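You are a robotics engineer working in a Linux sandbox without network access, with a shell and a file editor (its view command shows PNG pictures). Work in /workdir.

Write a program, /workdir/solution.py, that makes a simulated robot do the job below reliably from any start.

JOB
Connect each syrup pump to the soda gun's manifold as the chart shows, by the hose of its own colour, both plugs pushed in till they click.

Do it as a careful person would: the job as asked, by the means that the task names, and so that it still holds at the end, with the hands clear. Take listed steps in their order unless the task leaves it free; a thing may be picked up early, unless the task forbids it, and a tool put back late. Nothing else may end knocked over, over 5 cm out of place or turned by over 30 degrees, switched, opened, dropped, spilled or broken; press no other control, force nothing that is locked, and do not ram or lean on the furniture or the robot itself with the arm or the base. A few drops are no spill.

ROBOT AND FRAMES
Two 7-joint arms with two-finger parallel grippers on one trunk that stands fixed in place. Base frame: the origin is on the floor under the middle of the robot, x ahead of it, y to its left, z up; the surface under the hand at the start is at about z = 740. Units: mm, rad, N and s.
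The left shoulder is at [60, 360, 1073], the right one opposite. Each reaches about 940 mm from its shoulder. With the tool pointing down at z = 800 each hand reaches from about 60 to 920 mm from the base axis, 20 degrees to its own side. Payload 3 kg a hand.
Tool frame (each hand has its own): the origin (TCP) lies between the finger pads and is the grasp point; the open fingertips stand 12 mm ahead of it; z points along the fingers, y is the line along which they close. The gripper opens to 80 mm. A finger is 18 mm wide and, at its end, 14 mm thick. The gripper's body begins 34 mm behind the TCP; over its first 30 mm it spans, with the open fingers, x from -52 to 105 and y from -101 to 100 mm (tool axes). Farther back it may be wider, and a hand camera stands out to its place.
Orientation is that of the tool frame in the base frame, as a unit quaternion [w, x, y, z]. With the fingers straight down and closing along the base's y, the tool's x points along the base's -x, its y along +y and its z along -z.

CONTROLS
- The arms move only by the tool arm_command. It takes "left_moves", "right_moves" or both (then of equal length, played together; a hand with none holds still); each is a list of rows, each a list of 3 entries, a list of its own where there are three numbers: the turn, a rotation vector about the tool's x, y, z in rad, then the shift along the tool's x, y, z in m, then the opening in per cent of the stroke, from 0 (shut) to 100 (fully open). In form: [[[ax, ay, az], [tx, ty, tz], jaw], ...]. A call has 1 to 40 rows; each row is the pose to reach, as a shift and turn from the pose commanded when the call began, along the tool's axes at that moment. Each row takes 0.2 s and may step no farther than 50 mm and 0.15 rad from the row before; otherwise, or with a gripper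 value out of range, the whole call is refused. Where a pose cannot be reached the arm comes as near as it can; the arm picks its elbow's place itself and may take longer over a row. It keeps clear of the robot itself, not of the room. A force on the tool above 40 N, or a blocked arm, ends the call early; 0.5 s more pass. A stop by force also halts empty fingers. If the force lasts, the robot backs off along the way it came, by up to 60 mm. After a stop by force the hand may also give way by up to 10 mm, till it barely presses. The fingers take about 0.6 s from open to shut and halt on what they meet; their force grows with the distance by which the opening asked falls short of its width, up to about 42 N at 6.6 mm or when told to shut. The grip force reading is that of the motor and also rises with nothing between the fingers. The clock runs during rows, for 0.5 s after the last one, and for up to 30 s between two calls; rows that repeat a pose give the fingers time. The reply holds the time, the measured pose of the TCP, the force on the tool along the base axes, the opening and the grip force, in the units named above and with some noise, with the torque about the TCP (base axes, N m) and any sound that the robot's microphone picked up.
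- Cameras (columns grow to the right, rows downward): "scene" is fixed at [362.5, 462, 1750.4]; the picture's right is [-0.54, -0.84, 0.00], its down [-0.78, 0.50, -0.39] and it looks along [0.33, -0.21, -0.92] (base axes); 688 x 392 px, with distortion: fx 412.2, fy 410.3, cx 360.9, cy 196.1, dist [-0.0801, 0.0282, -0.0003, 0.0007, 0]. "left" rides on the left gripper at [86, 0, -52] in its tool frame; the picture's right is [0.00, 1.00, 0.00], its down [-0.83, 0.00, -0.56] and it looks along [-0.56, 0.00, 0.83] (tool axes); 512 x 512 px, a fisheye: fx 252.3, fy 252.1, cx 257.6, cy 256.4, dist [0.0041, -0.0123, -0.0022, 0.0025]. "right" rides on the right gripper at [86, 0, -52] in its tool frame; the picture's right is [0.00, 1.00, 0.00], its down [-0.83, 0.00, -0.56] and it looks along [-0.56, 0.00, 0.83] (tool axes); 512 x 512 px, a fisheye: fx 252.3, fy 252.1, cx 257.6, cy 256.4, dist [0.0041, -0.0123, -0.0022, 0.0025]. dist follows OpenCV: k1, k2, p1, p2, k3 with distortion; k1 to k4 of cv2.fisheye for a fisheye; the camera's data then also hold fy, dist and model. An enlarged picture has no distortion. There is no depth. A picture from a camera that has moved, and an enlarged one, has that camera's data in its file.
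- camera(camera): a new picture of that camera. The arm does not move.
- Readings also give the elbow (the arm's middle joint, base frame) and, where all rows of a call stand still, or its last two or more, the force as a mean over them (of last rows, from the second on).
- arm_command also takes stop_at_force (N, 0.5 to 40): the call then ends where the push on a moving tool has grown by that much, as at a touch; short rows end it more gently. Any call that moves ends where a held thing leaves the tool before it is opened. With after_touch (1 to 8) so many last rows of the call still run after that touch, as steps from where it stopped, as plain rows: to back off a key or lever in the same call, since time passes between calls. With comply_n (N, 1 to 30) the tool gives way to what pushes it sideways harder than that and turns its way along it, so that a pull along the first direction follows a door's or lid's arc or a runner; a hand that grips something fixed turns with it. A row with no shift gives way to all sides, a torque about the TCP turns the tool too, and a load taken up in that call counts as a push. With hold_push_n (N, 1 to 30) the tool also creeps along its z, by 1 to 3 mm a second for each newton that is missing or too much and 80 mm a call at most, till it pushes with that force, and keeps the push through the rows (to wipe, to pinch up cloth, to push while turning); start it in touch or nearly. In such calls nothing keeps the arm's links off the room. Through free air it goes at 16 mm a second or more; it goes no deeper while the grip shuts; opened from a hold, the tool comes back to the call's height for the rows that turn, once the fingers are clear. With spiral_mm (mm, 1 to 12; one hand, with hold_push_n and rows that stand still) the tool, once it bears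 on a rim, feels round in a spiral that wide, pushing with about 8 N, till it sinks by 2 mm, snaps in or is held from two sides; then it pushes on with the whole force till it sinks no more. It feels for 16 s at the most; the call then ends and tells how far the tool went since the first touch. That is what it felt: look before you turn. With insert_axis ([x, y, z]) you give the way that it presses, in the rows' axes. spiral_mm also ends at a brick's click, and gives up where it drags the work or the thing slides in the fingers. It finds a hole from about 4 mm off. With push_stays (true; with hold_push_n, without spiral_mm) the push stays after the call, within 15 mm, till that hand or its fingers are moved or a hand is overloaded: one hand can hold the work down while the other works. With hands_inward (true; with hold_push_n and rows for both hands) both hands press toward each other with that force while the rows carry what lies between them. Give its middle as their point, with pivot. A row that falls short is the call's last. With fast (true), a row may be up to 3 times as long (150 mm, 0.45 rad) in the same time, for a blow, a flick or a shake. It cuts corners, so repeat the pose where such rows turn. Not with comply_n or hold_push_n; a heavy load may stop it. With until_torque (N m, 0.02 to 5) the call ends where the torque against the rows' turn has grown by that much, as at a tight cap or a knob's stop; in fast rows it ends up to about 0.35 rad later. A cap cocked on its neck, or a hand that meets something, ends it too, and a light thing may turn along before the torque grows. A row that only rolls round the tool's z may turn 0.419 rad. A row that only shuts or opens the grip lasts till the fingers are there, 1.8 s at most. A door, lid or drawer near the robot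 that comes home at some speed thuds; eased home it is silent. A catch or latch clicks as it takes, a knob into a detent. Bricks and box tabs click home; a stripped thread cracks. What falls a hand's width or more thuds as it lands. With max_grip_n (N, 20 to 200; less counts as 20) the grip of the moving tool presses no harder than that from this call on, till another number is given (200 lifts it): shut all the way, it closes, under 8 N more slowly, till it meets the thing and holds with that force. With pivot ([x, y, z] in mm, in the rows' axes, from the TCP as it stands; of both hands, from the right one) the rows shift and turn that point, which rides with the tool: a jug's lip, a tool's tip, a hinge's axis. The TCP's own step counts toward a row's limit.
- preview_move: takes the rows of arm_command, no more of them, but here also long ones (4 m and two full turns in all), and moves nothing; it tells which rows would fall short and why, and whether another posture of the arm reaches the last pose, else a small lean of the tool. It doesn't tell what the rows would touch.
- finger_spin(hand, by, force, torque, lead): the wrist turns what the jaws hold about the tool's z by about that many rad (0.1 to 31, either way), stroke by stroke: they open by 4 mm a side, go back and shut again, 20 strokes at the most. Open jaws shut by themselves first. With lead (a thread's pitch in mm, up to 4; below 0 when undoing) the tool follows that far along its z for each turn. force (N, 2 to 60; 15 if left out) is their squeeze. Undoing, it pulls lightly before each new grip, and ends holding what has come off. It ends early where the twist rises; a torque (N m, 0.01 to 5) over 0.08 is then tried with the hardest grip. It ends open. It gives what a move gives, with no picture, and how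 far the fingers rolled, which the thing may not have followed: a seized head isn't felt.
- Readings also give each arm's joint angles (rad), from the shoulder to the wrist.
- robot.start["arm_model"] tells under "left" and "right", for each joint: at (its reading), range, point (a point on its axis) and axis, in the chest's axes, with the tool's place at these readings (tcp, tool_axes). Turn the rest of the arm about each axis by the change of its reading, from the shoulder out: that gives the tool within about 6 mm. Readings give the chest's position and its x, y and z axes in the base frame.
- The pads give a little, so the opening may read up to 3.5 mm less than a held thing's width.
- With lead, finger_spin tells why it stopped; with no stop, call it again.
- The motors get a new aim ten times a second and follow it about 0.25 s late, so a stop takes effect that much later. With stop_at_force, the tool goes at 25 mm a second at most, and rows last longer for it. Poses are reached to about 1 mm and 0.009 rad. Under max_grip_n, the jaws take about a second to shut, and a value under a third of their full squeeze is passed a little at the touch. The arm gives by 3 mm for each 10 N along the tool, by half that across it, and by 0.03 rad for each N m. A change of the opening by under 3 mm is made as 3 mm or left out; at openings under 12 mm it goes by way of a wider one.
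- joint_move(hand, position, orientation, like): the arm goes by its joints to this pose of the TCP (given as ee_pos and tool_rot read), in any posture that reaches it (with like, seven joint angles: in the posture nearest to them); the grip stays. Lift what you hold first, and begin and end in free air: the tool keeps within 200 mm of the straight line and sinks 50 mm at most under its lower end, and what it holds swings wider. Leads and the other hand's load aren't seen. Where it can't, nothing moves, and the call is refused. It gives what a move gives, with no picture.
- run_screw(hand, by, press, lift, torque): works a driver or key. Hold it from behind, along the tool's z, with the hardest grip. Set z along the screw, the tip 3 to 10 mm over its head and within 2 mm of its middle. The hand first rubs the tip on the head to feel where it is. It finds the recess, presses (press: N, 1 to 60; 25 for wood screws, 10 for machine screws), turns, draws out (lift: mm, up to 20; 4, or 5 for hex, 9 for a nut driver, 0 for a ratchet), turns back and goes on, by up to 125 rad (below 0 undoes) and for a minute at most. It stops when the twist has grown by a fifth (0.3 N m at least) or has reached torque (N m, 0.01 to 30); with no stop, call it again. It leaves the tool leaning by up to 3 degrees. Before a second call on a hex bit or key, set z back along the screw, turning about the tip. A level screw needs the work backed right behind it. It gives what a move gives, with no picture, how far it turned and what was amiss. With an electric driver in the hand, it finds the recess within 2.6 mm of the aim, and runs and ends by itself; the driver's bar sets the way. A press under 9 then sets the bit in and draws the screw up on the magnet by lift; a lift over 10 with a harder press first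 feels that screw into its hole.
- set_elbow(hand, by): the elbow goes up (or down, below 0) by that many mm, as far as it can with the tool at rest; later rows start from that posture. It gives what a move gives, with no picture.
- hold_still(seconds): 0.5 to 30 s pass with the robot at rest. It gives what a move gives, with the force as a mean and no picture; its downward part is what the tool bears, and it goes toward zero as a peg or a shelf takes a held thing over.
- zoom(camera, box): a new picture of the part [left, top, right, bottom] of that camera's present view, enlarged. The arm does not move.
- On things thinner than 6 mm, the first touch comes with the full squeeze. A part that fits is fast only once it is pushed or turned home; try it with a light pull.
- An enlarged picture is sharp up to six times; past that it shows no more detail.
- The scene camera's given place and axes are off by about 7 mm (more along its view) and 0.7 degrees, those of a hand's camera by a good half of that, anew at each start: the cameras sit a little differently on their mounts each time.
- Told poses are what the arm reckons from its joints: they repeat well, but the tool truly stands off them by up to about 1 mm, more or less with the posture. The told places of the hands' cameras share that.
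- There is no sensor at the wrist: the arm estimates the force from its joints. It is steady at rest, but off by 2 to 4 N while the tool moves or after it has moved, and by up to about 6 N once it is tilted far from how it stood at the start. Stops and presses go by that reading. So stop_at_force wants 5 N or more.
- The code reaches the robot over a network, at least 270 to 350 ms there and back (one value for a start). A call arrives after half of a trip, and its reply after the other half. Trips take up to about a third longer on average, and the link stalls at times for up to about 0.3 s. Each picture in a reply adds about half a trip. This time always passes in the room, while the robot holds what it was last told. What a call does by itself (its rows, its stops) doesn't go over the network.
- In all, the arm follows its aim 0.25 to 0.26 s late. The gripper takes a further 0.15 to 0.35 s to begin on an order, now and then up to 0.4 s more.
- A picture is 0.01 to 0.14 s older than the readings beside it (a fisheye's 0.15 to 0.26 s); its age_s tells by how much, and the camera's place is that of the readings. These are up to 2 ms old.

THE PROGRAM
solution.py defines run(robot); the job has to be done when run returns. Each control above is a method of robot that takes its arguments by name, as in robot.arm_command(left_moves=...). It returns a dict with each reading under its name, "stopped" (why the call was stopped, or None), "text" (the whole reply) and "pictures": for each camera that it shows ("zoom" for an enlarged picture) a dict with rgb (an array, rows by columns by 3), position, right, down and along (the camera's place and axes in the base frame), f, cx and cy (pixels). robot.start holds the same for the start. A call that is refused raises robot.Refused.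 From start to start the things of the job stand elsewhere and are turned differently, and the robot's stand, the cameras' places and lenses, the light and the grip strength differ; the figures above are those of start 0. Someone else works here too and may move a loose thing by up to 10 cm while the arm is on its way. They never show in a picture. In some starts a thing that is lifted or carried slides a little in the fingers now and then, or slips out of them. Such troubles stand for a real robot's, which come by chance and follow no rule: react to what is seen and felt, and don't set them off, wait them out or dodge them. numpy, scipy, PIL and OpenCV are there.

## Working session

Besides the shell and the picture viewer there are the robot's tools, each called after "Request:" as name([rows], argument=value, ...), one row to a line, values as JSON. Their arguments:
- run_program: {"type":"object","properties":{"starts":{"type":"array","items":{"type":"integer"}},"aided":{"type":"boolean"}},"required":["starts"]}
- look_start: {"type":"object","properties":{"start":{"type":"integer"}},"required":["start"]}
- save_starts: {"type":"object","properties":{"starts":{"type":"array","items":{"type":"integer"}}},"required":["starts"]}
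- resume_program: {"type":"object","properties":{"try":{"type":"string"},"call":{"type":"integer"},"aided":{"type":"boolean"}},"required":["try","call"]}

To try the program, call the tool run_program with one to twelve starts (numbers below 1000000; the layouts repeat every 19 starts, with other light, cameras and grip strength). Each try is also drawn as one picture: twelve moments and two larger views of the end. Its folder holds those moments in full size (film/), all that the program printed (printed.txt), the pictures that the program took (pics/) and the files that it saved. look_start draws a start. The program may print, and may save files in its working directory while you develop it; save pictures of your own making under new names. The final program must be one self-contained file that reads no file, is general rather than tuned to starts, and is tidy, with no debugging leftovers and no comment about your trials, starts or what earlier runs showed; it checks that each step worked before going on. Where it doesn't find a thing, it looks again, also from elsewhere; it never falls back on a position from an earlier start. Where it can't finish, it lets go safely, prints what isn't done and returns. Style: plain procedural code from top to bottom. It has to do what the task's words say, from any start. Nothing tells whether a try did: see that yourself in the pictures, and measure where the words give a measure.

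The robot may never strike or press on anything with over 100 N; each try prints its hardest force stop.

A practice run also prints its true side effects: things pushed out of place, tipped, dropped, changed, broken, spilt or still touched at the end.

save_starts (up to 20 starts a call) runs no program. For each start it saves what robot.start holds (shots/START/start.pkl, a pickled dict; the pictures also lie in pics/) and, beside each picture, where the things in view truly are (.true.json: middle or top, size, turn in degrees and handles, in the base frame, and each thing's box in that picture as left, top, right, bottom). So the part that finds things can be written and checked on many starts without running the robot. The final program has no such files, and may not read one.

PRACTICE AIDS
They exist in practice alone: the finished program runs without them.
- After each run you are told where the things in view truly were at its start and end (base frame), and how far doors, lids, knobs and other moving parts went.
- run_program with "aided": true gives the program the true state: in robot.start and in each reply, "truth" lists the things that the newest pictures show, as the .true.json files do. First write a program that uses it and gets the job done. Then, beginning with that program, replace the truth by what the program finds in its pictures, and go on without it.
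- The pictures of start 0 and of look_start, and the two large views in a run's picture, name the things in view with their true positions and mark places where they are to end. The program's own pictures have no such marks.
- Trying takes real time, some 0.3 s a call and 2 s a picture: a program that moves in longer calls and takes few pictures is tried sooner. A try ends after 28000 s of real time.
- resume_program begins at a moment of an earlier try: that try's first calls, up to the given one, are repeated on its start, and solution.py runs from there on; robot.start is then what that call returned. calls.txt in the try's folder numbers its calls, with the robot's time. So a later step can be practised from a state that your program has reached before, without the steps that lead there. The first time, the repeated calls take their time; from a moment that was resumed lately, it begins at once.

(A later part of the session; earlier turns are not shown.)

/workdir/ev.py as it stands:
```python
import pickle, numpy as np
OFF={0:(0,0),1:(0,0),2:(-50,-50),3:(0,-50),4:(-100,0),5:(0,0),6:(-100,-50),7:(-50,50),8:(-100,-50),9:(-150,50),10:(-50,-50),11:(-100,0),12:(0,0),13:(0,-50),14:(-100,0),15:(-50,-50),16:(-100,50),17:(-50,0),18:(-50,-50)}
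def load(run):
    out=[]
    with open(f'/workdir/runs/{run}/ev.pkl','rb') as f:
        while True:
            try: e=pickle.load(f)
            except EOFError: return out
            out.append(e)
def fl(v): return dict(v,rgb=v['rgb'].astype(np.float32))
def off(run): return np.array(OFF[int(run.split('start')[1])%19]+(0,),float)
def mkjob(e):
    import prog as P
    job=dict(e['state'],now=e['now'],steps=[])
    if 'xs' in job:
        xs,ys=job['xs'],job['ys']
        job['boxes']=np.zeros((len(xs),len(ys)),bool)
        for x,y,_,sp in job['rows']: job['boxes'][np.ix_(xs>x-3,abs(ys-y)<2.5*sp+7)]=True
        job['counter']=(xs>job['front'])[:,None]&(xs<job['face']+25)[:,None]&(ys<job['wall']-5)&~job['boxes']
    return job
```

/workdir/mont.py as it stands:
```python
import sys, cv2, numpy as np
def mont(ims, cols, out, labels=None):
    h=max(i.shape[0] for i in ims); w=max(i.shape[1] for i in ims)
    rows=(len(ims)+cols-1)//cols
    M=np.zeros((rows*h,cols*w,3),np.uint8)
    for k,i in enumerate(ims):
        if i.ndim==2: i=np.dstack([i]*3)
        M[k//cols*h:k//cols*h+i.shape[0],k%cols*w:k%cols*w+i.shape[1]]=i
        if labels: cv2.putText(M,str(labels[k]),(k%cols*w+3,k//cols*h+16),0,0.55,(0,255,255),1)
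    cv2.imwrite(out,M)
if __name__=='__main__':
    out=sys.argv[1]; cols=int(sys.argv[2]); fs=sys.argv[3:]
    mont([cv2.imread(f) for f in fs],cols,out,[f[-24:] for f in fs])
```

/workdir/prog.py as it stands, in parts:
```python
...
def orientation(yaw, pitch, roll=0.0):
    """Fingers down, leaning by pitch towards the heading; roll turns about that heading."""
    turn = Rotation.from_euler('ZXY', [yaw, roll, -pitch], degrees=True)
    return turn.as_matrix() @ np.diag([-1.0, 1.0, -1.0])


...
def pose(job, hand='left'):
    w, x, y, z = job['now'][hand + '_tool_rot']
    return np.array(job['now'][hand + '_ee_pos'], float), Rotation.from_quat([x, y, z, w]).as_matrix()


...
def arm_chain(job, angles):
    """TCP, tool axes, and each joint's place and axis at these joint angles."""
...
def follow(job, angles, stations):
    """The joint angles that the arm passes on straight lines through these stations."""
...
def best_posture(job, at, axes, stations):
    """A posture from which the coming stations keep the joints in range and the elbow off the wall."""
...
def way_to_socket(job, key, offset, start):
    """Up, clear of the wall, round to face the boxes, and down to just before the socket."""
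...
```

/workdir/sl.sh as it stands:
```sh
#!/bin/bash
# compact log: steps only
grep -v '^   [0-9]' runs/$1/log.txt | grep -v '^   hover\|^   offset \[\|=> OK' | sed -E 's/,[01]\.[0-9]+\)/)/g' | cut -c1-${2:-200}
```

```bash
cd /workdir; ./sl.sh 011_start9 170 | sed -n '6,62p' | grep -v SCENE | head -50;  ./sl.sh 011_start10 170 | sed -n '6,50p'; grep -n -B3 -A2 'force on the tool\( is\| rose\| exce\)\|above 40\|blocked' runs/011_start{0,9,14}/log.txt | cut -c1-260 | head -40
```

```text
STEP 1 shift y0(280,587,90) [[20.0, 0.0, 0.0, 0.0], 'y0(307,587,97)']
STEP 2 rake b0(225,591,88) [[419.0, 546.0, 756.1], [360.3, 546.0, 756.1]]
  => FAILED
STEP 3 rake b0(225,591,89) [[419.0, 534.0, 756.1], [360.3, 534.0, 756.1]]
  => FAILED
STEP 4 rake b0(225,591,89) [[417.0, 520.0, 756.1], [358.1, 520.0, 756.1]]
  => FAILED
STEP 5 shift r0(157,483,78) [[0.0, 0.0, 0.0, 6.5], 'r0(264,523,103)']
STEP 6 shift r0(263,522,103) [[0.0, 0.0, 0.0, 0.0], 'r0(284,522,109)']
STEP 7 shift b0(225,591,90) [[20.0, 0.0, 0.0, 0.0], 'b0(244,591,95)']
STEP 8 shift b1(186,96,-74) [[0.0, 0.0, 0.0, 0.0], 'b1(210,96,-80)']
STEP 9 shift w0(139,603,91) [[20.0, 0.0, 0.0, 0.0], 'w0(204,603,107)']
STEP 10 shift g1(138,4,-98) [[0.0, 0.0, 0.0, 0.0], 'g1(170,4,-106)']
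STEP 11 rake g0(45,486,85) [[593.4, 440.0, 756.1], [482.2, 440.0, 756.1]]
STEP 12 rake w1(25,142,-59) [[593.2, 196.0, 756.1], [485.8, 196.0, 756.1]]
STEP 13 shift w1(145,125,-85) [[0.0, 0.0, 0.0, 6.5], 'w1(130,125,-81)']
STEP 14 shift w1(129,124,-81) [[0.0, 0.0, 0.0, 6.5], 'w1(146,124,-85)']
STEP 15 shift g1(165,-2,-92) [[0.0, 0.0, 0.0, 0.0], 'g1(185,-2,-97)']
STEP 16 shift g1(184,-2,-97) [[0.0, 0.0, 0.0, 0.0], 'g1(201,-2,-101)']
STEP 17 shift b0(243,596,93) [[20.0, 0.0, -7.0, 6.8], 'b0(258,596,97)']
STEP 18 connect w0(214,619,104) []
   push True gap -1.2
STEP 19 connect w1(123,3,-60) []
   push True gap -2.0
STEP 20 connect g1(200,-3,-100) []
   push True gap 1.2
STEP 21 connect g0(141,530,73) []
   push True gap -0.0
STEP 22 connect y0(310,587,95) []
   push True gap -1.1
STEP 23 connect y1(304,165,-101) []
   push True gap -0.5
STEP 24 connect b0(257,596,98) []
SCENE r0(138,402,99) r1(48,-93,-78) y0(276,483,91) y1(263,-19,-90) g0(71,504,89) g1(90,3,-93) b0(215,396,86) b1(252,-103,-96) w0(176,450,90) w1(182,-52,-91) {'r': 42}
STEP 1 shift y1(263,-19,-90) [[0.0, 0.0, 0.0, 6.5], 'y1(306,-19,-101)']
SCENE r0(137,403,98) r1(48,-93,-77) y0(275,481,91) y1(305,-19,-99) g0(71,505,89) g1(90,3,-92) b0(215,397,86) b1(252,-103,-95) w0(176,451,90) w1(182,-52,-91) {'r': 32, 'g'
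STEP 2 shift b1(252,-103,-95) [[0.0, 0.0, 0.0, 0.0], 'b1(284,-103,-104)']
SCENE r0(137,402,99) r1(48,-93,-77) y0(275,480,91) y1(305,-19,-99) g0(71,504,89) g1(91,3,-92) b0(215,392,87) b1(282,-103,-104) w0(176,450,89) w1(182,-52,-91) {'r': 27, 'g
STEP 3 shift b0(215,392,87) [[0.0, 0.0, 0.0, 0.0], 'b0(310,392,111)']
SCENE r0(137,402,99) r1(48,-93,-77) y0(275,480,92) y1(305,-19,-99) g0(71,504,89) g1(90,4,-92) b0(309,395,109) b1(279,-97,-102) w0(176,450,90) w1(182,-52,-91) {'r': 30, 'y
STEP 4 shift w1(182,-52,-91) [[0.0, 0.0, 0.0, 0.0], 'w1(244,-52,-107)']
SCENE r0(137,402,98) r1(48,-93,-77) y0(276,481,91) y1(305,-19,-99) g0(71,505,90) g1(91,3,-92) b0(309,395,109) b1(281,-97,-100) w0(175,445,89) w1(243,-51,-107) {'r': 29, '
STEP 5 shift w0(175,445,89) [[0.0, 0.0, 0.0, 0.0], 'w0(210,445,98)']
SCENE r0(137,402,98) r1(48,-93,-77) y0(275,480,91) y1(305,-19,-99) g0(71,505,89) g1(91,4,-92) b0(309,395,109) b1(281,-97,-100) w0(209,446,98) w1(241,-49,-104) {'r': 26, '
STEP 6 rake g1(91,4,-92) [[663.0, 47.0, 756.5], [555.0, 47.0, 756.5]]
SCENE r0(134,402,81) r1(129,-85,-64) y0(275,480,91) y1(305,-19,-100) g0(68,494,83) g1(199,11,-108) b0(309,395,109) b1(281,-97,-99) w0(209,446,98) w1(241,-49,-104) {'r': 1
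STEP 7 shift w0(209,446,98) [[0.0, 0.0, 0.0, 0.0], 'w0(244,446,107)']
SCENE r0(134,402,80) r1(129,-85,-64) y0(275,480,91) y1(305,-19,-100) g0(68,494,82) g1(198,12,-109) b0(309,395,109) b1(281,-97,-99) w0(243,448,107) w1(238,-46,-102) {'r': 
STEP 8 shift r0(134,402,80) [[0.0, 0.0, 0.0, 0.0], 'r0(204,402,99)']
SCENE r0(202,404,95) r1(135,-90,-68) y0(276,480,90) y1(305,-19,-99) g0(68,494,83) g1(199,12,-111) b0(309,395,109) b1(281,-97,-99) w0(247,447,105) w1(238,-46,-102) {'r': 1
STEP 9 shift r1(135,-90,-68) [[0.0, 0.0, 0.0, 0.0], 'r1(164,-90,-76)']
SCENE r0(202,408,96) r1(163,-91,-78) y0(276,480,90) y1(305,-19,-99) g0(68,494,83) g1(210,16,-116) b0(309,395,109) b1(281,-97,-100) w0(247,448,106) w1(238,-46,-103) {'r': 
STEP 10 rake g0(68,494,83) [[673.0, 451.0, 756.5], [611.6, 451.0, 756.5]]
SCENE r0(202,408,96) r1(164,-91,-78) y0(276,480,90) y1(305,-19,-100) g0(131,497,95) g1(210,16,-117) b0(309,395,109) b1(281,-97,-100) w0(247,448,105) w1(238,-46,-102) {'r'
STEP 11 shift g1(210,16,-117) [[0.0, 0.0, 0.0, 6.5], 'g1(154,16,-103)']
SCENE r0(202,408,96) r1(164,-91,-78) y0(276,480,91) y1(305,-19,-98) g0(130,512,96) g1(152,16,-101) b0(309,395,109) b1(281,-97,-99) w0(247,448,106) w1(236,-47,-102) {'y': 
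STEP 12 connect g1(152,16,-101) []
   push True gap 0.1
SCENE r0(202,409,96) r1(164,-91,-78) y0(275,481,92) y1(305,-19,-99) g0(146,442,77) b0(309,395,109) b1(281,-97,-100) w0(247,448,106) w1(236,-46,-102) {'y': 37}
STEP 13 connect g0(146,442,77) []
   push True gap 2.5
SCENE r0(202,408,95) r1(164,-91,-78) y0(276,481,90) y1(305,-19,-98) b0(309,395,109) b1(281,-97,-99) w0(247,448,106) w1(236,-47,-102) {'y': 34}
STEP 14 connect r0(202,408,95) []
   push True gap 1.8
SCENE r1(186,63,-83) y0(276,480,91) y1(305,-19,-100) b0(309,395,109) b1(281,-97,-100) w0(247,448,105) w1(237,-46,-102) {'y': 32}
STEP 15 shift r1(186,63,-83) [[0.0, 0.0, 0.0, 6.5], 'r1(168,63,-79)']
SCENE r1(167,63,-80) y0(275,480,91) y1(305,-19,-99) b0(309,394,109) b1(281,-97,-99) w0(247,448,105) w1(236,-46,-102) {'y': 38}
STEP 16 connect r1(167,63,-80) []
   push True gap 0.2
SCENE y0(275,480,91) y1(305,-19,-98) b0(309,395,109) b1(281,-97,-99) w0(247,448,106) w1(236,-46,-102) {'y': 35}
STEP 17 shift w0(247,448,106) [[0.0, 0.0, 0.0, 6.5], 'w0(232,448,102)']
SCENE y0(271,482,89) y1(305,-18,-98) b0(308,396,109) b1(281,-97,-100) w0(231,448,103) w1(236,-48,-100) {'y': 34}
STEP 18 connect w0(231,448,103) []
   push True gap 3.0
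SCENE y0(271,481,90) y1(305,-18,-99) b0(307,396,109) b1(281,-97,-100) w1(231,-98,-87) {'y': 36}
STEP 19 connect w1(231,-98,-87) []
   push False gap -1.5
   push True gap 5.0
runs/011_start0/log.txt-45-   63 joint  t 118.2 [650.6, 297.9, 1060.3] F [-1.9, -0.1, -0.8] o 0.0 elb 184 
runs/011_start0/log.txt-46-   64 arm_c  t 119.5 [651.2, 296.4, 1059.6] F [-2.2, 0.1, 0.0] o 79.9 elb 181 
runs/011_start0/log.txt-47-CHART {('red', 0): 508.0, ('red', 1): 175.0, ('yellow', 0): 464.0, ('yellow', 1): 215.0, ('green', 0): 420.0, ('green', 1): 95.0, ('blue', 0): 376.0, ('blue', 1): 55.0, ('white', 0): 332.0, ('white', 1): 135.0}
runs/011_start0/log.txt:48:   66 joint  t 124.9 [632.1, 422.6, 976.0] F [0.0, 1.1, -0.1] o 79.9 elb 382 ['the left wrist leant on something, up to 63 N', 'stops so far: 1', 'stopped (left hand): the arm was blocked; the commanded pose is now the measured one']
runs/011_start0/log.txt-49-   67 arm_c  t 127.3 [661.1, 421.9, 981.6] F [0.2, 1.8, -1.7] o 79.9 elb 336 ['the left wrist leant on something, up to 12 N', 'stops so far: 1']
runs/011_start0/log.txt-50-   69 arm_c  t 130.7 [660.0, 109.3, 980.4] F [-1.0, 2.0, -0.8] o 79.9 elb 248 ['stops so far: 1']
--
runs/011_start0/log.txt-371-   358 arm_c  t 782.9 [690.8, 463.2, 916.4] F [-1.7, 0.0, -0.7] o 23.6 elb 218 ['stops so far: 2, the hardest at 78 N']
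runs/011_start0/log.txt-372-  => OK
runs/011_start0/log.txt-373-   359 arm_c  t 784.4 [671.1, 421.5, 931.0] F [-2.4, 1.6, -2.1] o 23.6 elb 204 ['stops so far: 2, the hardest at 78 N']
runs/011_start0/log.txt:374:   360 joint  t 788.0 [656.5, 487.4, 1164.5] F [-1.2, -0.6, 1.5] o 23.6 elb 372 ['the left wrist leant on something, up to 17 N', 'stops so far: 3, the hardest at 78 N', 'stopped (left hand): the arm was blocked (hand on something o
runs/011_start0/log.txt-375-   361 arm_c  t 790.8 [660.9, 421.0, 980.4] F [-1.6, 1.1, -2.0] o 79.6 elb 467 ['the left wrist leant on something, up to 13 N', 'stops so far: 3, the hardest at 78 N']
runs/011_start0/log.txt-376-   363 arm_c  t 794.1 [660.7, 109.2, 980.5] F [-1.3, 1.3, -1.4] o 79.6 elb 357 ['stops so far: 3, the hardest at 78 N']
--
runs/011_start9/log.txt-57-STEP 2 rake b0(225,591,88,0.91) [[419.0, 546.0, 756.1], [360.3, 546.0, 756.1]]
runs/011_start9/log.txt-58-   64 joint  t 128.8 [419.1, 472.0, 930.0] F [-0.3, -0.2, 2.7] o 79.9 elb 189 
runs/011_start9/log.txt-59-   65 arm_c  t 130.5 [418.6, 545.8, 856.5] F [-0.2, -0.2, 1.5] o 0.0 elb 435 
runs/011_start9/log.txt:60:   66 arm_c [12] t 136.0 [419.3, 546.8, 784.2] F [0.7, 0.2, 2.5] o 0.0 elb 558 ['the left forearm leant on something, up to 74 N', 'hardest press of base, trunk or arm so far: 70 N', 'stops so far: 1', 'stopped in row 9 (left hand): 
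runs/011_start9/log.txt:61:   67 arm_c  t 137.6 [420.2, 547.9, 784.2] F [-0.3, 0.1, 2.5] o 0.0 elb 558 ['the left forearm leant on something, up to 47 N', 'hardest press of base, trunk or arm so far: 70 N', 'stops so far: 2', 'stopped in row 2 (left hand): the
runs/011_start9/log.txt-62-  => FAILED
runs/011_start9/log.txt-63-   68 arm_c  t 139.8 [420.2, 472.3, 929.7] F [-0.1, 0.2, 2.1] o 0.0 elb 185 ['the left forearm leant on something, up to 24 N', 'hardest press of base, trunk or arm so far: 70 N', 'stops so far: 2']
--
runs/011_start9/log.txt-68-STEP 3 rake b0(225,591,89,0.90) [[419.0, 534.0, 756.1], [360.3, 534.0, 756.1]]
runs/011_start9/log.txt-69-   74 joint  t 152.7 [418.6, 472.3, 929.9] F [0.2, -0.9, 2.7] o 79.5 elb 190 ['hardest press of base, trunk or arm so far: 70 N', 'stops so far: 2']
runs/011_start9/log.txt-70-   75 arm_c  t 155.0 [419.1, 533.7, 856.4] F [-0.2, 0.0, 2.9] o 0.0 elb 435 ['hardest press of base, trunk or arm so far: 70 N', 'stops so far: 2']
runs/011_start9/log.txt:71:   76 arm_c [12] t 158.9 [419.0, 533.7, 785.8] F [0.1, 0.1, 1.9] o 0.0 elb 557 ['the left forearm leant on something, up to 14 N', 'hardest press of base, trunk or arm so far: 70 N', 'stops so far: 3', 'stopped in row 9 (left hand): 
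runs/011_start9/log.txt-72-   77 arm_c  t 160.7 [419.0, 534.3, 885.6] F [0.1, 0.3, 1.1] o 0.0 elb 317 ['hardest press of base, trunk or arm so far: 70 N', 'stops so far: 3']
runs/011_start9/log.txt-73-  => FAILED
--
runs/011_start9/log.txt-79-STEP 4 rake b0(225,591,89,0.90) [[417.0, 520.0, 756.1], [358.1, 520.0, 756.1]]
runs/011_start9/log.txt-80-   84 joint  t 180.4 [417.1, 472.2, 929.9] F [0.3, -0.6, 2.5] o 79.5 elb 190 ['hardest press of base, trunk or arm so far: 70 N', 'stops so far: 3']
runs/011_start9/log.txt-81-   85 arm_c  t 182.2 [417.0, 519.7, 856.1] F [0.2, -1.2, 1.8] o 0.0 elb 414 ['hardest press of base, trunk or arm so far: 70 N', 'stops so far: 3']
runs/011_start9/log.txt:82:   86 arm_c [12] t 186.9 [417.3, 521.3, 802.8] F [-0.5, -0.5, 2.5] o 0.0 elb 548 ['the left forearm leant on something, up to 73 N', 'hardest press of base, trunk or arm so far: 72 N', 'stops so far: 4', 'stopped in row 7 (left hand)
runs/011_start9/log.txt-83-   87 arm_c  t 188.8 [416.8, 521.1, 902.6] F [0.5, 1.3, 0.5] o 0.0 elb 252 ['hardest press of base, trunk or arm so far: 72 N', 'stops so far: 4']
runs/011_start9/log.txt-84-  => FAILED
```

```bash
cd /workdir; for s in 0 1 2 4 6 9 10 14 18; do echo "== $s $(grep -c STEP runs/011_start$s/log.txt) steps, failed $(grep -c FAILED runs/011_start$s/log.txt)"; grep 'leant\|blocked\|fell short\|reach' runs/011_start$s/log.txt | sed -E "s/F \[[^]]*\]//; s/'hardest[^']*',?//; s/'stops so far[^']*',?//" | cut -c1-190 | head -12; done; grep -h "heard" runs/011_*/log.txt | grep -o "'heard[^']*'" | sort | uniq -c; grep -ho "'[^']*'" runs/011_*/log.txt | sed -E 's/[0-9.]+/N/g' | sort | uniq -c | sort -rn | awk '$1>0' | cut -c1-170 | grep -v "'red'\|'yellow'\|'green'\|'blue'\|'white'\|'[a-z][N]*(" | head -40
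```

```text
== 0 18 steps, failed 0
   66 joint  t 124.9 [632.1, 422.6, 976.0]  o 79.9 elb 382 ['the left wrist leant on something, up to 63 N',  'stopped (left hand): the arm was blocked; the commanded pose is now the measure
   67 arm_c  t 127.3 [661.1, 421.9, 981.6]  o 79.9 elb 336 ['the left wrist leant on something, up to 12 N', ]
   360 joint  t 788.0 [656.5, 487.4, 1164.5]  o 23.6 elb 372 ['the left wrist leant on something, up to 17 N',  'stopped (left hand): the arm was blocked (hand on something outside); the com
   361 arm_c  t 790.8 [660.9, 421.0, 980.4]  o 79.6 elb 467 ['the left wrist leant on something, up to 13 N', ]
== 1 22 steps, failed 0
   391 joint  t 888.1 [671.8, 421.8, 1145.5]  o 23.7 elb 397 ['the left wrist leant on something, up to 37 N',  'stopped (left hand): the arm was blocked; the commanded pose is now the measu
== 2 21 steps, failed 0
== 4 37 steps, failed 1
== 6 70 steps, failed 48
== 9 30 steps, failed 3
   66 arm_c [12] t 136.0 [419.3, 546.8, 784.2]  o 0.0 elb 558 ['the left forearm leant on something, up to 74 N',   'stopped in row 9 (left hand): the arm was blocked; the commanded pose is 
   67 arm_c  t 137.6 [420.2, 547.9, 784.2]  o 0.0 elb 558 ['the left forearm leant on something, up to 47 N',   'stopped in row 2 (left hand): the arm was blocked; the commanded pose is now 
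   68 arm_c  t 139.8 [420.2, 472.3, 929.7]  o 0.0 elb 185 ['the left forearm leant on something, up to 24 N',  ]
   76 arm_c [12] t 158.9 [419.0, 533.7, 785.8]  o 0.0 elb 557 ['the left forearm leant on something, up to 14 N',   'stopped in row 9 (left hand): the arm was blocked (forearm on something o
   86 arm_c [12] t 186.9 [417.3, 521.3, 802.8]  o 0.0 elb 548 ['the left forearm leant on something, up to 73 N',   'stopped in row 7 (left hand): the arm was blocked; the commanded pose is 
== 10 31 steps, failed 2
== 14 22 steps, failed 1
== 18 22 steps, failed 0
     79 'heard: snap'
      4 'heard: thud, thud'
    962 'stops so far: N, the hardest at N N'
    764 'hardest press of base, trunk or arm so far: N N'
    205 'stops so far: N'
    100 'r'
     79 'heard: snap'
     77 'g'
     62 'w'
     59 'y'
     59 'b'
      5 'the left wrist leant on something, up to N N'
      5 'the left forearm leant on something, up to N N'
      5 'stopped in row N (left hand): it sank and bears again, or is held from two sides; the commanded pose is now the measured one'
      4 'the left tool went since the first touch: [N, N, N]'
      4 'heard: thud, thud'
      3 'stopped in row N (left hand): the arm was blocked; the commanded pose is now the measured one'
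      2 'stopped (left hand): the force on the tool passed its limit at N N (the readings are from after the stop); the commanded pose is now the measured one'
      2 'stopped (left hand): the arm was blocked; the commanded pose is now the measured one'
      1 'the left tool went since the first touch: [N, -N, N]'
      1 'stopped in row N (left hand): the force on the tool passed its limit at N N (the readings are from after the stop); the commanded pose is now the me'
      1 'stopped in row N (left hand): the arm was blocked (forearm on something outside); the commanded pose is now the measured one'
      1 'stopped (left hand): the arm was blocked (hand on something outside); the commanded pose is now the measured one'
```

```bash
cd /workdir; head -5 runs/011_start9/calls.txt; python3 - <<'E'
from ev import *; import prog as P
np.set_printoptions(precision=2,suppress=True,linewidth=150)
E=load('011_start9'); e=[x for x in E if x['n']<=63][-1]; job=mkjob(e)
m=job['arm']; print(np.array(m['range']).T); print(np.array(m['at'])); print(np.array(m['point'])); print(np.array(m['axis'])); print(m['tcp'])
ax=P.orientation(0,20); s=np.array([419,546,756.1]); en=np.array([360,546,756.1])
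st=[(s+[0,0,100],ax),(s,ax),(en,ax)]
q=P.best_posture(job,np.array([419,472,930.]),ax,st); 
for a in P.follow(job,q,st)[::2]: c=P.arm_chain(job,a); print(a,c[0].round(),c[2][3].round(),c[2][5].round())
E=load('011_start0')
for x in E:
    if x['n'] in (65,68,70,351,356,362,364) or 345<x['n']<365: print(x['n'],x['who'][-2:],x['now']['left_ee_pos'],x['now']['left_joint angles'],x['now']['left_elbow'])
E
```

```text
1 3.3 s arm_command
2 4.8 s arm_command
3 8.2 s joint_move
4 9.4 s arm_command
5 9.7 s camera
[[-2.86 -1.73 -2.86  0.1  -2.86 -0.58 -3.65]
 [ 2.86  1.73  2.86  3.04  2.86  3.12  2.08]]
[-0.01 -1.1  -0.24  2.8  -0.21  1.43 -0.09]
[[  60.   360.     0. ]
 [  60.   360.     0. ]
 [-222.   356.1  142.5]
 [-186.1  375.8  214.1]
 [ 202.   429.2  241.8]
 [ 202.   429.2  241.8]
 [ 289.6  437.3  134.7]]
[[ 0.    0.   -1.  ]
 [-0.01  1.    0.  ]
 [ 0.89  0.01 -0.45]
 [-0.12  0.97 -0.21]
 [-0.99 -0.09  0.14]
 [-0.09  1.    0.  ]
 [ 0.    0.    1.  ]]
[289.6, 437.3, 34.7]
[-1.29 -0.69  1.17  2.86  1.37  0.67 -1.28] [419. 472. 930.] [  84.  171. 1338.] [ 324.  388. 1116.]
[-1.45 -0.54  1.27  2.83  1.43  0.56 -1.42] [419. 497. 905.] [ 121.  210. 1357.] [ 336.  410. 1095.]
[-1.67 -0.37  1.43  2.78  1.47  0.43 -1.57] [419. 521. 881.] [ 152.  266. 1372.] [ 348.  433. 1075.]
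[-2.13 -0.27  1.81  2.71  1.53  0.35 -1.72] [417. 545. 853.] [ 183.  314. 1372.] [ 360.  459. 1053.]
[-2.34 -0.41  2.04  2.66  1.75  0.44 -1.89] [417. 545. 820.] [ 224.  296. 1348.] [ 373.  463. 1024.]
[-2.42 -0.55  2.15  2.62  1.9   0.53 -1.98] [418. 546. 788.] [ 259.  278. 1318.] [380. 465. 995.]
[-2.49 -0.68  2.23  2.58  2.03  0.6  -2.04] [419. 546. 756.] [ 288.  267. 1288.] [386. 468. 964.]
[-2.48 -0.65  2.2   2.64  2.07  0.62 -2.12] [389. 546. 756.] [ 282.  270. 1294.] [362. 471. 966.]
[-2.47 -0.63  2.17  2.71  2.1   0.64 -2.2 ] [360. 546. 756.] [ 278.  273. 1300.] [338. 475. 968.]
65 ['read_chart', 'view_from'] [651.2, 296.4, 1059.6] [-1.431, -0.576, 1.532, 2.278, 1.087, 0.469, -0.618] [117.9, 181.2, 1340.0]
68 ['overview', 'view_from'] [661.1, 421.9, 981.6] [0.265, 0.501, -0.435, 1.609, 0.154, 1.421, -0.204] [279.2, 336.0, 1314.0]
70 ['overview', 'view_from'] [660.0, 109.3, 980.4] [0.552, 0.621, -0.26, 1.384, 0.257, 1.491, 0.251] [283.0, 248.1, 1283.9]
346 ['overview', 'view_from'] [659.7, 109.3, 980.7] [1.108, 1.037, -1.25, 1.319, 0.941, 1.782, -0.079] [257.0, 139.1, 1211.1]
349 ['pick_up', 'view_from'] [517.7, 559.5, 836.0] [-2.337, -0.625, 2.126, 2.449, 0.569, 0.33, 0.895] [263.0, 250.1, 1304.2]
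354 ['g', '<lambda>'] [738.0, 463.2, 797.6] [-2.756, -0.84, 2.611, 1.805, 1.087, 0.407, -0.904] [338.1, 291.8, 1231.1]
362 ['overview', 'view_from'] [660.9, 421.0, 980.4] [-0.719, 0.611, 0.792, 1.59, -0.408, 1.487, 0.166] [270.9, 467.1, 1298.0]
364 ['overview', 'view_from'] [660.7, 109.2, 980.5] [-0.218, 0.78, 0.829, 1.367, -0.374, 1.525, 0.613] [329.2, 356.9, 1258.0]
```

```bash
cd /workdir; cat > u4.py <<'E'
from ev import *; import prog as P, pickle, glob
np.set_printoptions(precision=2,suppress=True,linewidth=170)
data=[]
for run in ['011_start%d'%s for s in (0,1,2,4,9,10,14,18)]:
    E=load(run)
    for a,b in zip(E,E[1:]):
        job=mkjob(b); ja=dict(job,now=a['now']); jb=dict(job,now=b['now'])
        pa,pb=P.pose(ja),P.pose(jb); kind=None
        if b['n']==a['n']+2 and ('overview' in b['who'] or 'calibrate' in b['who']): st=[pb]; kind=b['who'][-2][:4]
        elif 'pick_up' in a['who'] and b['who'][-1]=='<lambda>' and b['n']==a['n']+5:
            low=(pa[0]-[0,0,80],pa[1]); key=min(job['sockets'],key=lambda k:abs(job['sockets'][k][1]-pb[0][1]))
            st=[low]+P.way_to_socket(job,key,np.array([-.9,0,7.7]),low); kind='carry'
        if kind: data.append(dict(run=run,kind=kind,job={k:job[k] for k in ('arm','chest','wall','table','face')},q0=np.array(a['now']['left_joint angles']),q1=np.array(b['now']['left_joint angles']),st=st,e0=a['now']['left_elbow'],e1=b['now']['left_elbow']))
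pickle.dump(data,open('moves.pkl','wb'))
for kind in ('over','view','g','cali','find','carry'):
    D=[d for d in data if d['kind']==kind]
    if not D: continue
    err=np.array([P.arm_chain(d['job'],P.follow(d['job'],d['q0'],d['st'])[-1])[2][3,1]-P.arm_chain(d['job'],d['q1'])[2][3,1] for d in D])
    print(kind,len(D),np.percentile(err,[0,10,50,90,100]))
    if kind=='carry':
        for d,e in list(zip(D,err))[::3]: print(d['run'][4:],d['q0'],d['q1'],round(d['e0'][1]),round(d['e1'][1]),round(e))
E
python3 u4.py
```

```text
over 463 [-5.02 -2.88 -0.27  0.81  3.24]
find 60 [-23.41 -12.44  -0.09   3.31  19.37]
carry 78 [ -9.51  -3.23   0.03 183.69 283.27]
start0 [ 0.35  0.64 -0.6   2.    0.    0.56  1.5 ] [-0.24  0.72  0.14  1.91 -0.21  0.17  0.04] 321 414 1
start0 [ 0.01  0.54  0.37  2.1   0.31  0.36 -1.3 ] [ 0.61  0.81 -0.33  1.8   0.4   0.25  0.04] 327 220 0
start0 [ 0.25  0.5   0.43  2.19  0.32  0.34 -1.35] [ 0.82  0.93 -0.43  1.6   0.4   0.38  0.25] 273 165 -2
start0 [-0.21  0.35  0.67  2.45  0.36  0.37 -1.71] [ 0.52  0.78 -0.28  1.84  0.41  0.23 -0.04] 346 242 -3
start1 [ 1.12  0.71 -1.17  2.44  0.57  0.67  1.59] [-0.03  0.75 -0.18  1.89  0.05  0.14 -0.22] 184 382 -2
start1 [ 0.24  0.58  0.37  2.04  0.26  0.38 -1.23] [ 0.8   0.92 -0.41  1.61  0.37  0.37  0.27] 275 168 -1
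start1 [-2.08 -0.52  2.    2.65  0.43  0.29  1.15] [-2.76 -0.84  2.61  1.8   1.09  0.41 -0.9 ] 235 293 116
start2 [ 1.06  0.57 -1.01  2.47  0.37  0.35  1.17] [ 0.01  0.62 -0.02  2.12  0.12  0.06 -0.11] 214 358 1
start2 [ 1.22  0.73 -1.12  2.34  0.55  0.72  1.66] [ 0.29  0.63 -0.14  2.11  0.19  0.07  0.01] 161 298 0
start2 [-1.72 -0.58  1.94  2.61  0.47  0.46  1.44] [-2.67 -0.67  2.81  2.05  0.89  0.15 -0.61] 176 266 67
start4 [ 0.73  0.53 -0.9   2.42  0.23  0.3   1.14] [-0.1   0.57 -0.18  2.26 -0.29 -0.07  0.03] 273 398 0
start4 [-2.15 -0.66  2.05  2.46  0.56  0.43  1.16] [-2.17 -0.95  2.13  2.14  1.66  0.64 -1.18] 214 165 227
start4 [ 0.38  0.28  0.46  2.5   0.77  0.22 -1.67] [ 0.96  0.7  -0.48  2.09  0.75  0.15 -0.11] 267 170 0
start4 [-0.14  0.07  0.8   2.77  0.95  0.35 -2.15] [ 0.67  0.61 -0.31  2.19  0.69  0.06 -0.24] 312 227 -4
start9 [ 0.56  0.32  0.21  2.4   0.76  0.32 -1.71] [ 1.01  0.62 -0.46  2.25  0.87  0.06 -0.2 ] 252 174 -1
start9 [-0.75 -0.3   1.46  2.87  1.42  0.6  -2.34] [-1.8  -0.89  2.15  2.27  1.68  0.49 -0.92] 242 108 -10
start9 [-1.84 -0.5   1.81  2.75  0.41  0.43  1.56] [-2.2  -1.22  1.96  2.21  1.86  0.79 -1.43] 217 156 283
start10 [ 1.23  0.67 -1.12  2.45  0.53  0.53  1.36] [ 0.12  0.65 -0.25  2.12  0.02  0.02 -0.11] 173 351 -1
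start10 [ 0.51  0.55  0.29  2.08  0.33  0.29 -1.08] [ 0.88  0.81 -0.44  1.85  0.46  0.27  0.17] 226 166 -2
start14 [-2.24 -0.53  2.04  2.6   0.4   0.31  1.18] [-2.07 -1.09  2.02  2.15  1.74  0.77 -1.15] 255 134 270
start14 [ 0.24  0.3   0.26  2.45  0.83  0.24 -1.59] [ 0.85  0.66 -0.42  2.14  0.75  0.11 -0.19] 299 192 1
start14 [ 0.26  0.48  0.41  2.17  0.35  0.46 -1.64] [ 1.05  0.76 -0.5   1.99  0.54  0.21  0.21] 273 145 0
start14 [-2.12 -0.35  1.77  2.88  0.04  0.13  1.35] [-2.66 -0.66  2.58  2.13  1.36  0.31 -1.21] 296 283 169
start18 [-1.9  -0.51  1.95  2.67  0.39  0.35  1.36] [-2.62 -0.67  2.83  2.07  0.74  0.13 -0.42] 213 253 57
start18 [ 1.25  0.68 -1.14  2.46  0.53  0.56  1.45] [ 0.09  0.64 -0.23  2.12  0.01  0.03 -0.11] 170 355 -2
start18 [ 0.25  0.46  0.49  2.27  0.3   0.29 -1.3 ] [ 0.98  0.89 -0.48  1.71  0.41  0.35  0.35] 271 138 0
```

```bash
cd /workdir; ./sl.sh 011_start10 170 | sed -n '51,62p'; echo; ./sl.sh 011_start9 170 | sed -n '63,80p'; awk '/STEP 19 /,/STEP 20 /' runs/011_start10/log.txt | sed -E "s/the force on the tool changed.*//" | cut -c1-150 | head -24; python3 u3.py 011_start10 "[20,21,22,23]" >/dev/null; cp v/a.png v/b.png;  python3 u3.py 011_start9 "[25,26,27,28]" > /dev/null; python3 -c "
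import cv2,numpy as np
a=cv2.imread('v/a.png');b=cv2.imread('v/b.png');w=min(a.shape[1],b.shape[1]);cv2.imwrite('v/a.png',np.vstack([b[:,:w],a[:,:w]]))"
```

```text
SCENE y0(271,482,89) y1(305,-19,-99) b0(308,396,108) b1(281,-97,-100) {'y': 36}
STEP 20 connect b0(308,396,108) []
   push True gap 2.1
SCENE y0(271,482,90) y1(305,-18,-102) b1(288,-32,-104) {}
STEP 21 rake y1(305,-18,-102) [[456.6, 125.0, 756.5], [436.0, 125.0, 756.5]]
SCENE y0(271,482,89) y1(306,-18,-97) b1(288,-32,-107) {}
STEP 22 rake y1(306,-18,-97) [[459.2, 177.0, 756.5], [436.0, 177.0, 756.5]]
SCENE y0(271,482,88) y1(306,-18,-93) b1(288,-32,-107) {}
STEP 23 rake y1(306,-18,-93) [[457.0, 213.0, 756.5], [436.0, 213.0, 756.5]]
SCENE y0(271,481,83) y1(307,-18,-90) b1(288,-32,-106) {}
STEP 24 rake y1(307,-18,-90) [[459.4, 361.0, 756.5], [436.0, 361.0, 756.5]]
SCENE y0(273,479,71) y1(307,-18,-91) b1(288,-32,-106) {}

   push True gap -0.5
SCENE r0(279,531,110) r1(247,42,-99) b1(227,46,-90) {'r': 13, 'b': 10}
STEP 25 rake r1(247,42,-99) [[410.4, 98.0, 756.1], [377.4, 98.0, 756.1]]
SCENE r0(275,528,110) r1(293,50,-114) b1(272,49,-101) {'r': 15, 'b': 4}
STEP 26 rake r1(293,50,-114) [[379.6, 100.0, 756.1], [342.6, 100.0, 756.1]]
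SCENE r0(273,533,109) r1(338,69,-104) b1(317,65,-115) {'r': 14, 'b': 3}
STEP 27 rake r1(338,69,-104) [[368.6, 140.0, 756.1], [335.0, 140.0, 756.1]]
SCENE r0(270,542,107) r1(336,115,-105) b1(338,78,-105) {'r': 33, 'b': 4}
STEP 28 shift b1(338,78,-105) [[0.0, 0.0, 7.0, 0.0], 'b1(304,78,-98)']
SCENE r0(265,553,100) r1(335,116,-104) b1(303,80,-99) {'r': 15, 'b': 10}
STEP 29 connect b1(303,80,-99) []
   push True gap -0.2
SCENE r0(218,484,113) r1(332,114,-145) {}
STEP 30 connect r0(218,484,113) []
   push True gap -3.3
SCENE  {}
SCENE  {}
SCENE  {}
STEP 19 connect w1(231,-98,-87,0.81) []
   359 joint  t 752.2 [499.7, -94.3, 930.7] F [0.1, -0.7, 2.0] o 79.7 elb 251 
   360 arm_c  t 754.4 [498.4, -94.8, 836.0] F [0.1, -3.5, 2.8] o 24.7 elb 226 
   hover w1(230,-99,-88,0.66) [0.6, -1.2, 0.0]
   362 arm_c [12] t 758.1 [500.7, -94.8, 776.5] F [-0.6, -1.7, 3.4] o 24.7 elb 213 
   363 arm_c [8] t 760.9 [498.6, -95.4, 755.7] F [-0.4, -2.4, 2.4] o 24.7 elb 208 
   364 arm_c  t 762.6 [498.6, -95.4, 755.7] F [-0.4, -2.5, 2.6] o 15.6 elb 207 
   offset [-1.1, 0.0, 7.4]
   365 arm_c  t 768.1 [689.1, 83.3, 797.1] F [0.1, -3.2, 0.8] o 15.8 elb 166 
   367 arm_c [12] t 772.0 [707.8, 84.8, 795.8] F [-0.3, -0.3, -1.2] o 15.6 elb 168 ["stopped in row 13 (left hand): 
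   368 arm_c [28] t 774.2 [709.5, 84.7, 795.9] F [-1.2, -1.9, 0.8] o 15.6 elb 168 ["stopped in row 7 (left hand): 
   369 arm_c [36] t 776.8 [713.5, 84.4, 796.1] F [4.7, -2.6, -0.5] o 15.6 elb 169 ["stopped in row 9 (left hand): 
   push False gap -1.5
   370 arm_c  t 778.8 [713.5, 84.4, 796.1] F [-1.3, -2.5, 0.9] o 23.5 elb 169 
   371 arm_c [8] t 780.5 [705.8, 83.4, 798.9] F [0.1, -2.9, 0.5] o 23.5 elb 168 
   372 arm_c  t 782.2 [705.5, 84.3, 798.6] F [-0.5, -1.2, 1.0] o 15.6 elb 168 
   374 arm_c [12] t 784.4 [705.5, 84.3, 798.7] F [0.3, -3.0, 0.7] o 15.6 elb 168 ["stopped in row 4 (left hand): 
   375 arm_c [28] t 786.5 [707.1, 84.6, 798.6] F [-3.9, -1.6, 3.1] o 15.6 elb 169 ['heard: snap', "stopped in row 7 (left hand): 
   push True gap 5.0
   376 arm_c  t 788.6 [707.1, 84.6, 798.6] F [-0.5, -3.0, 1.0] o 23.5 elb 169 
   377 arm_c  t 790.4 [637.0, 85.5, 917.0] F [0.6, -4.0, 1.8] o 23.5 elb 199 
  => OK
   378 arm_c  t 791.7 [619.6, 84.5, 930.1] F [0.7, -4.7, 0.6] o 23.5 elb 210 
   379 joint  t 794.5 [609.9, 59.7, 980.9] F [1.0, -1.5, -0.3] o 23.5 elb 252 
```

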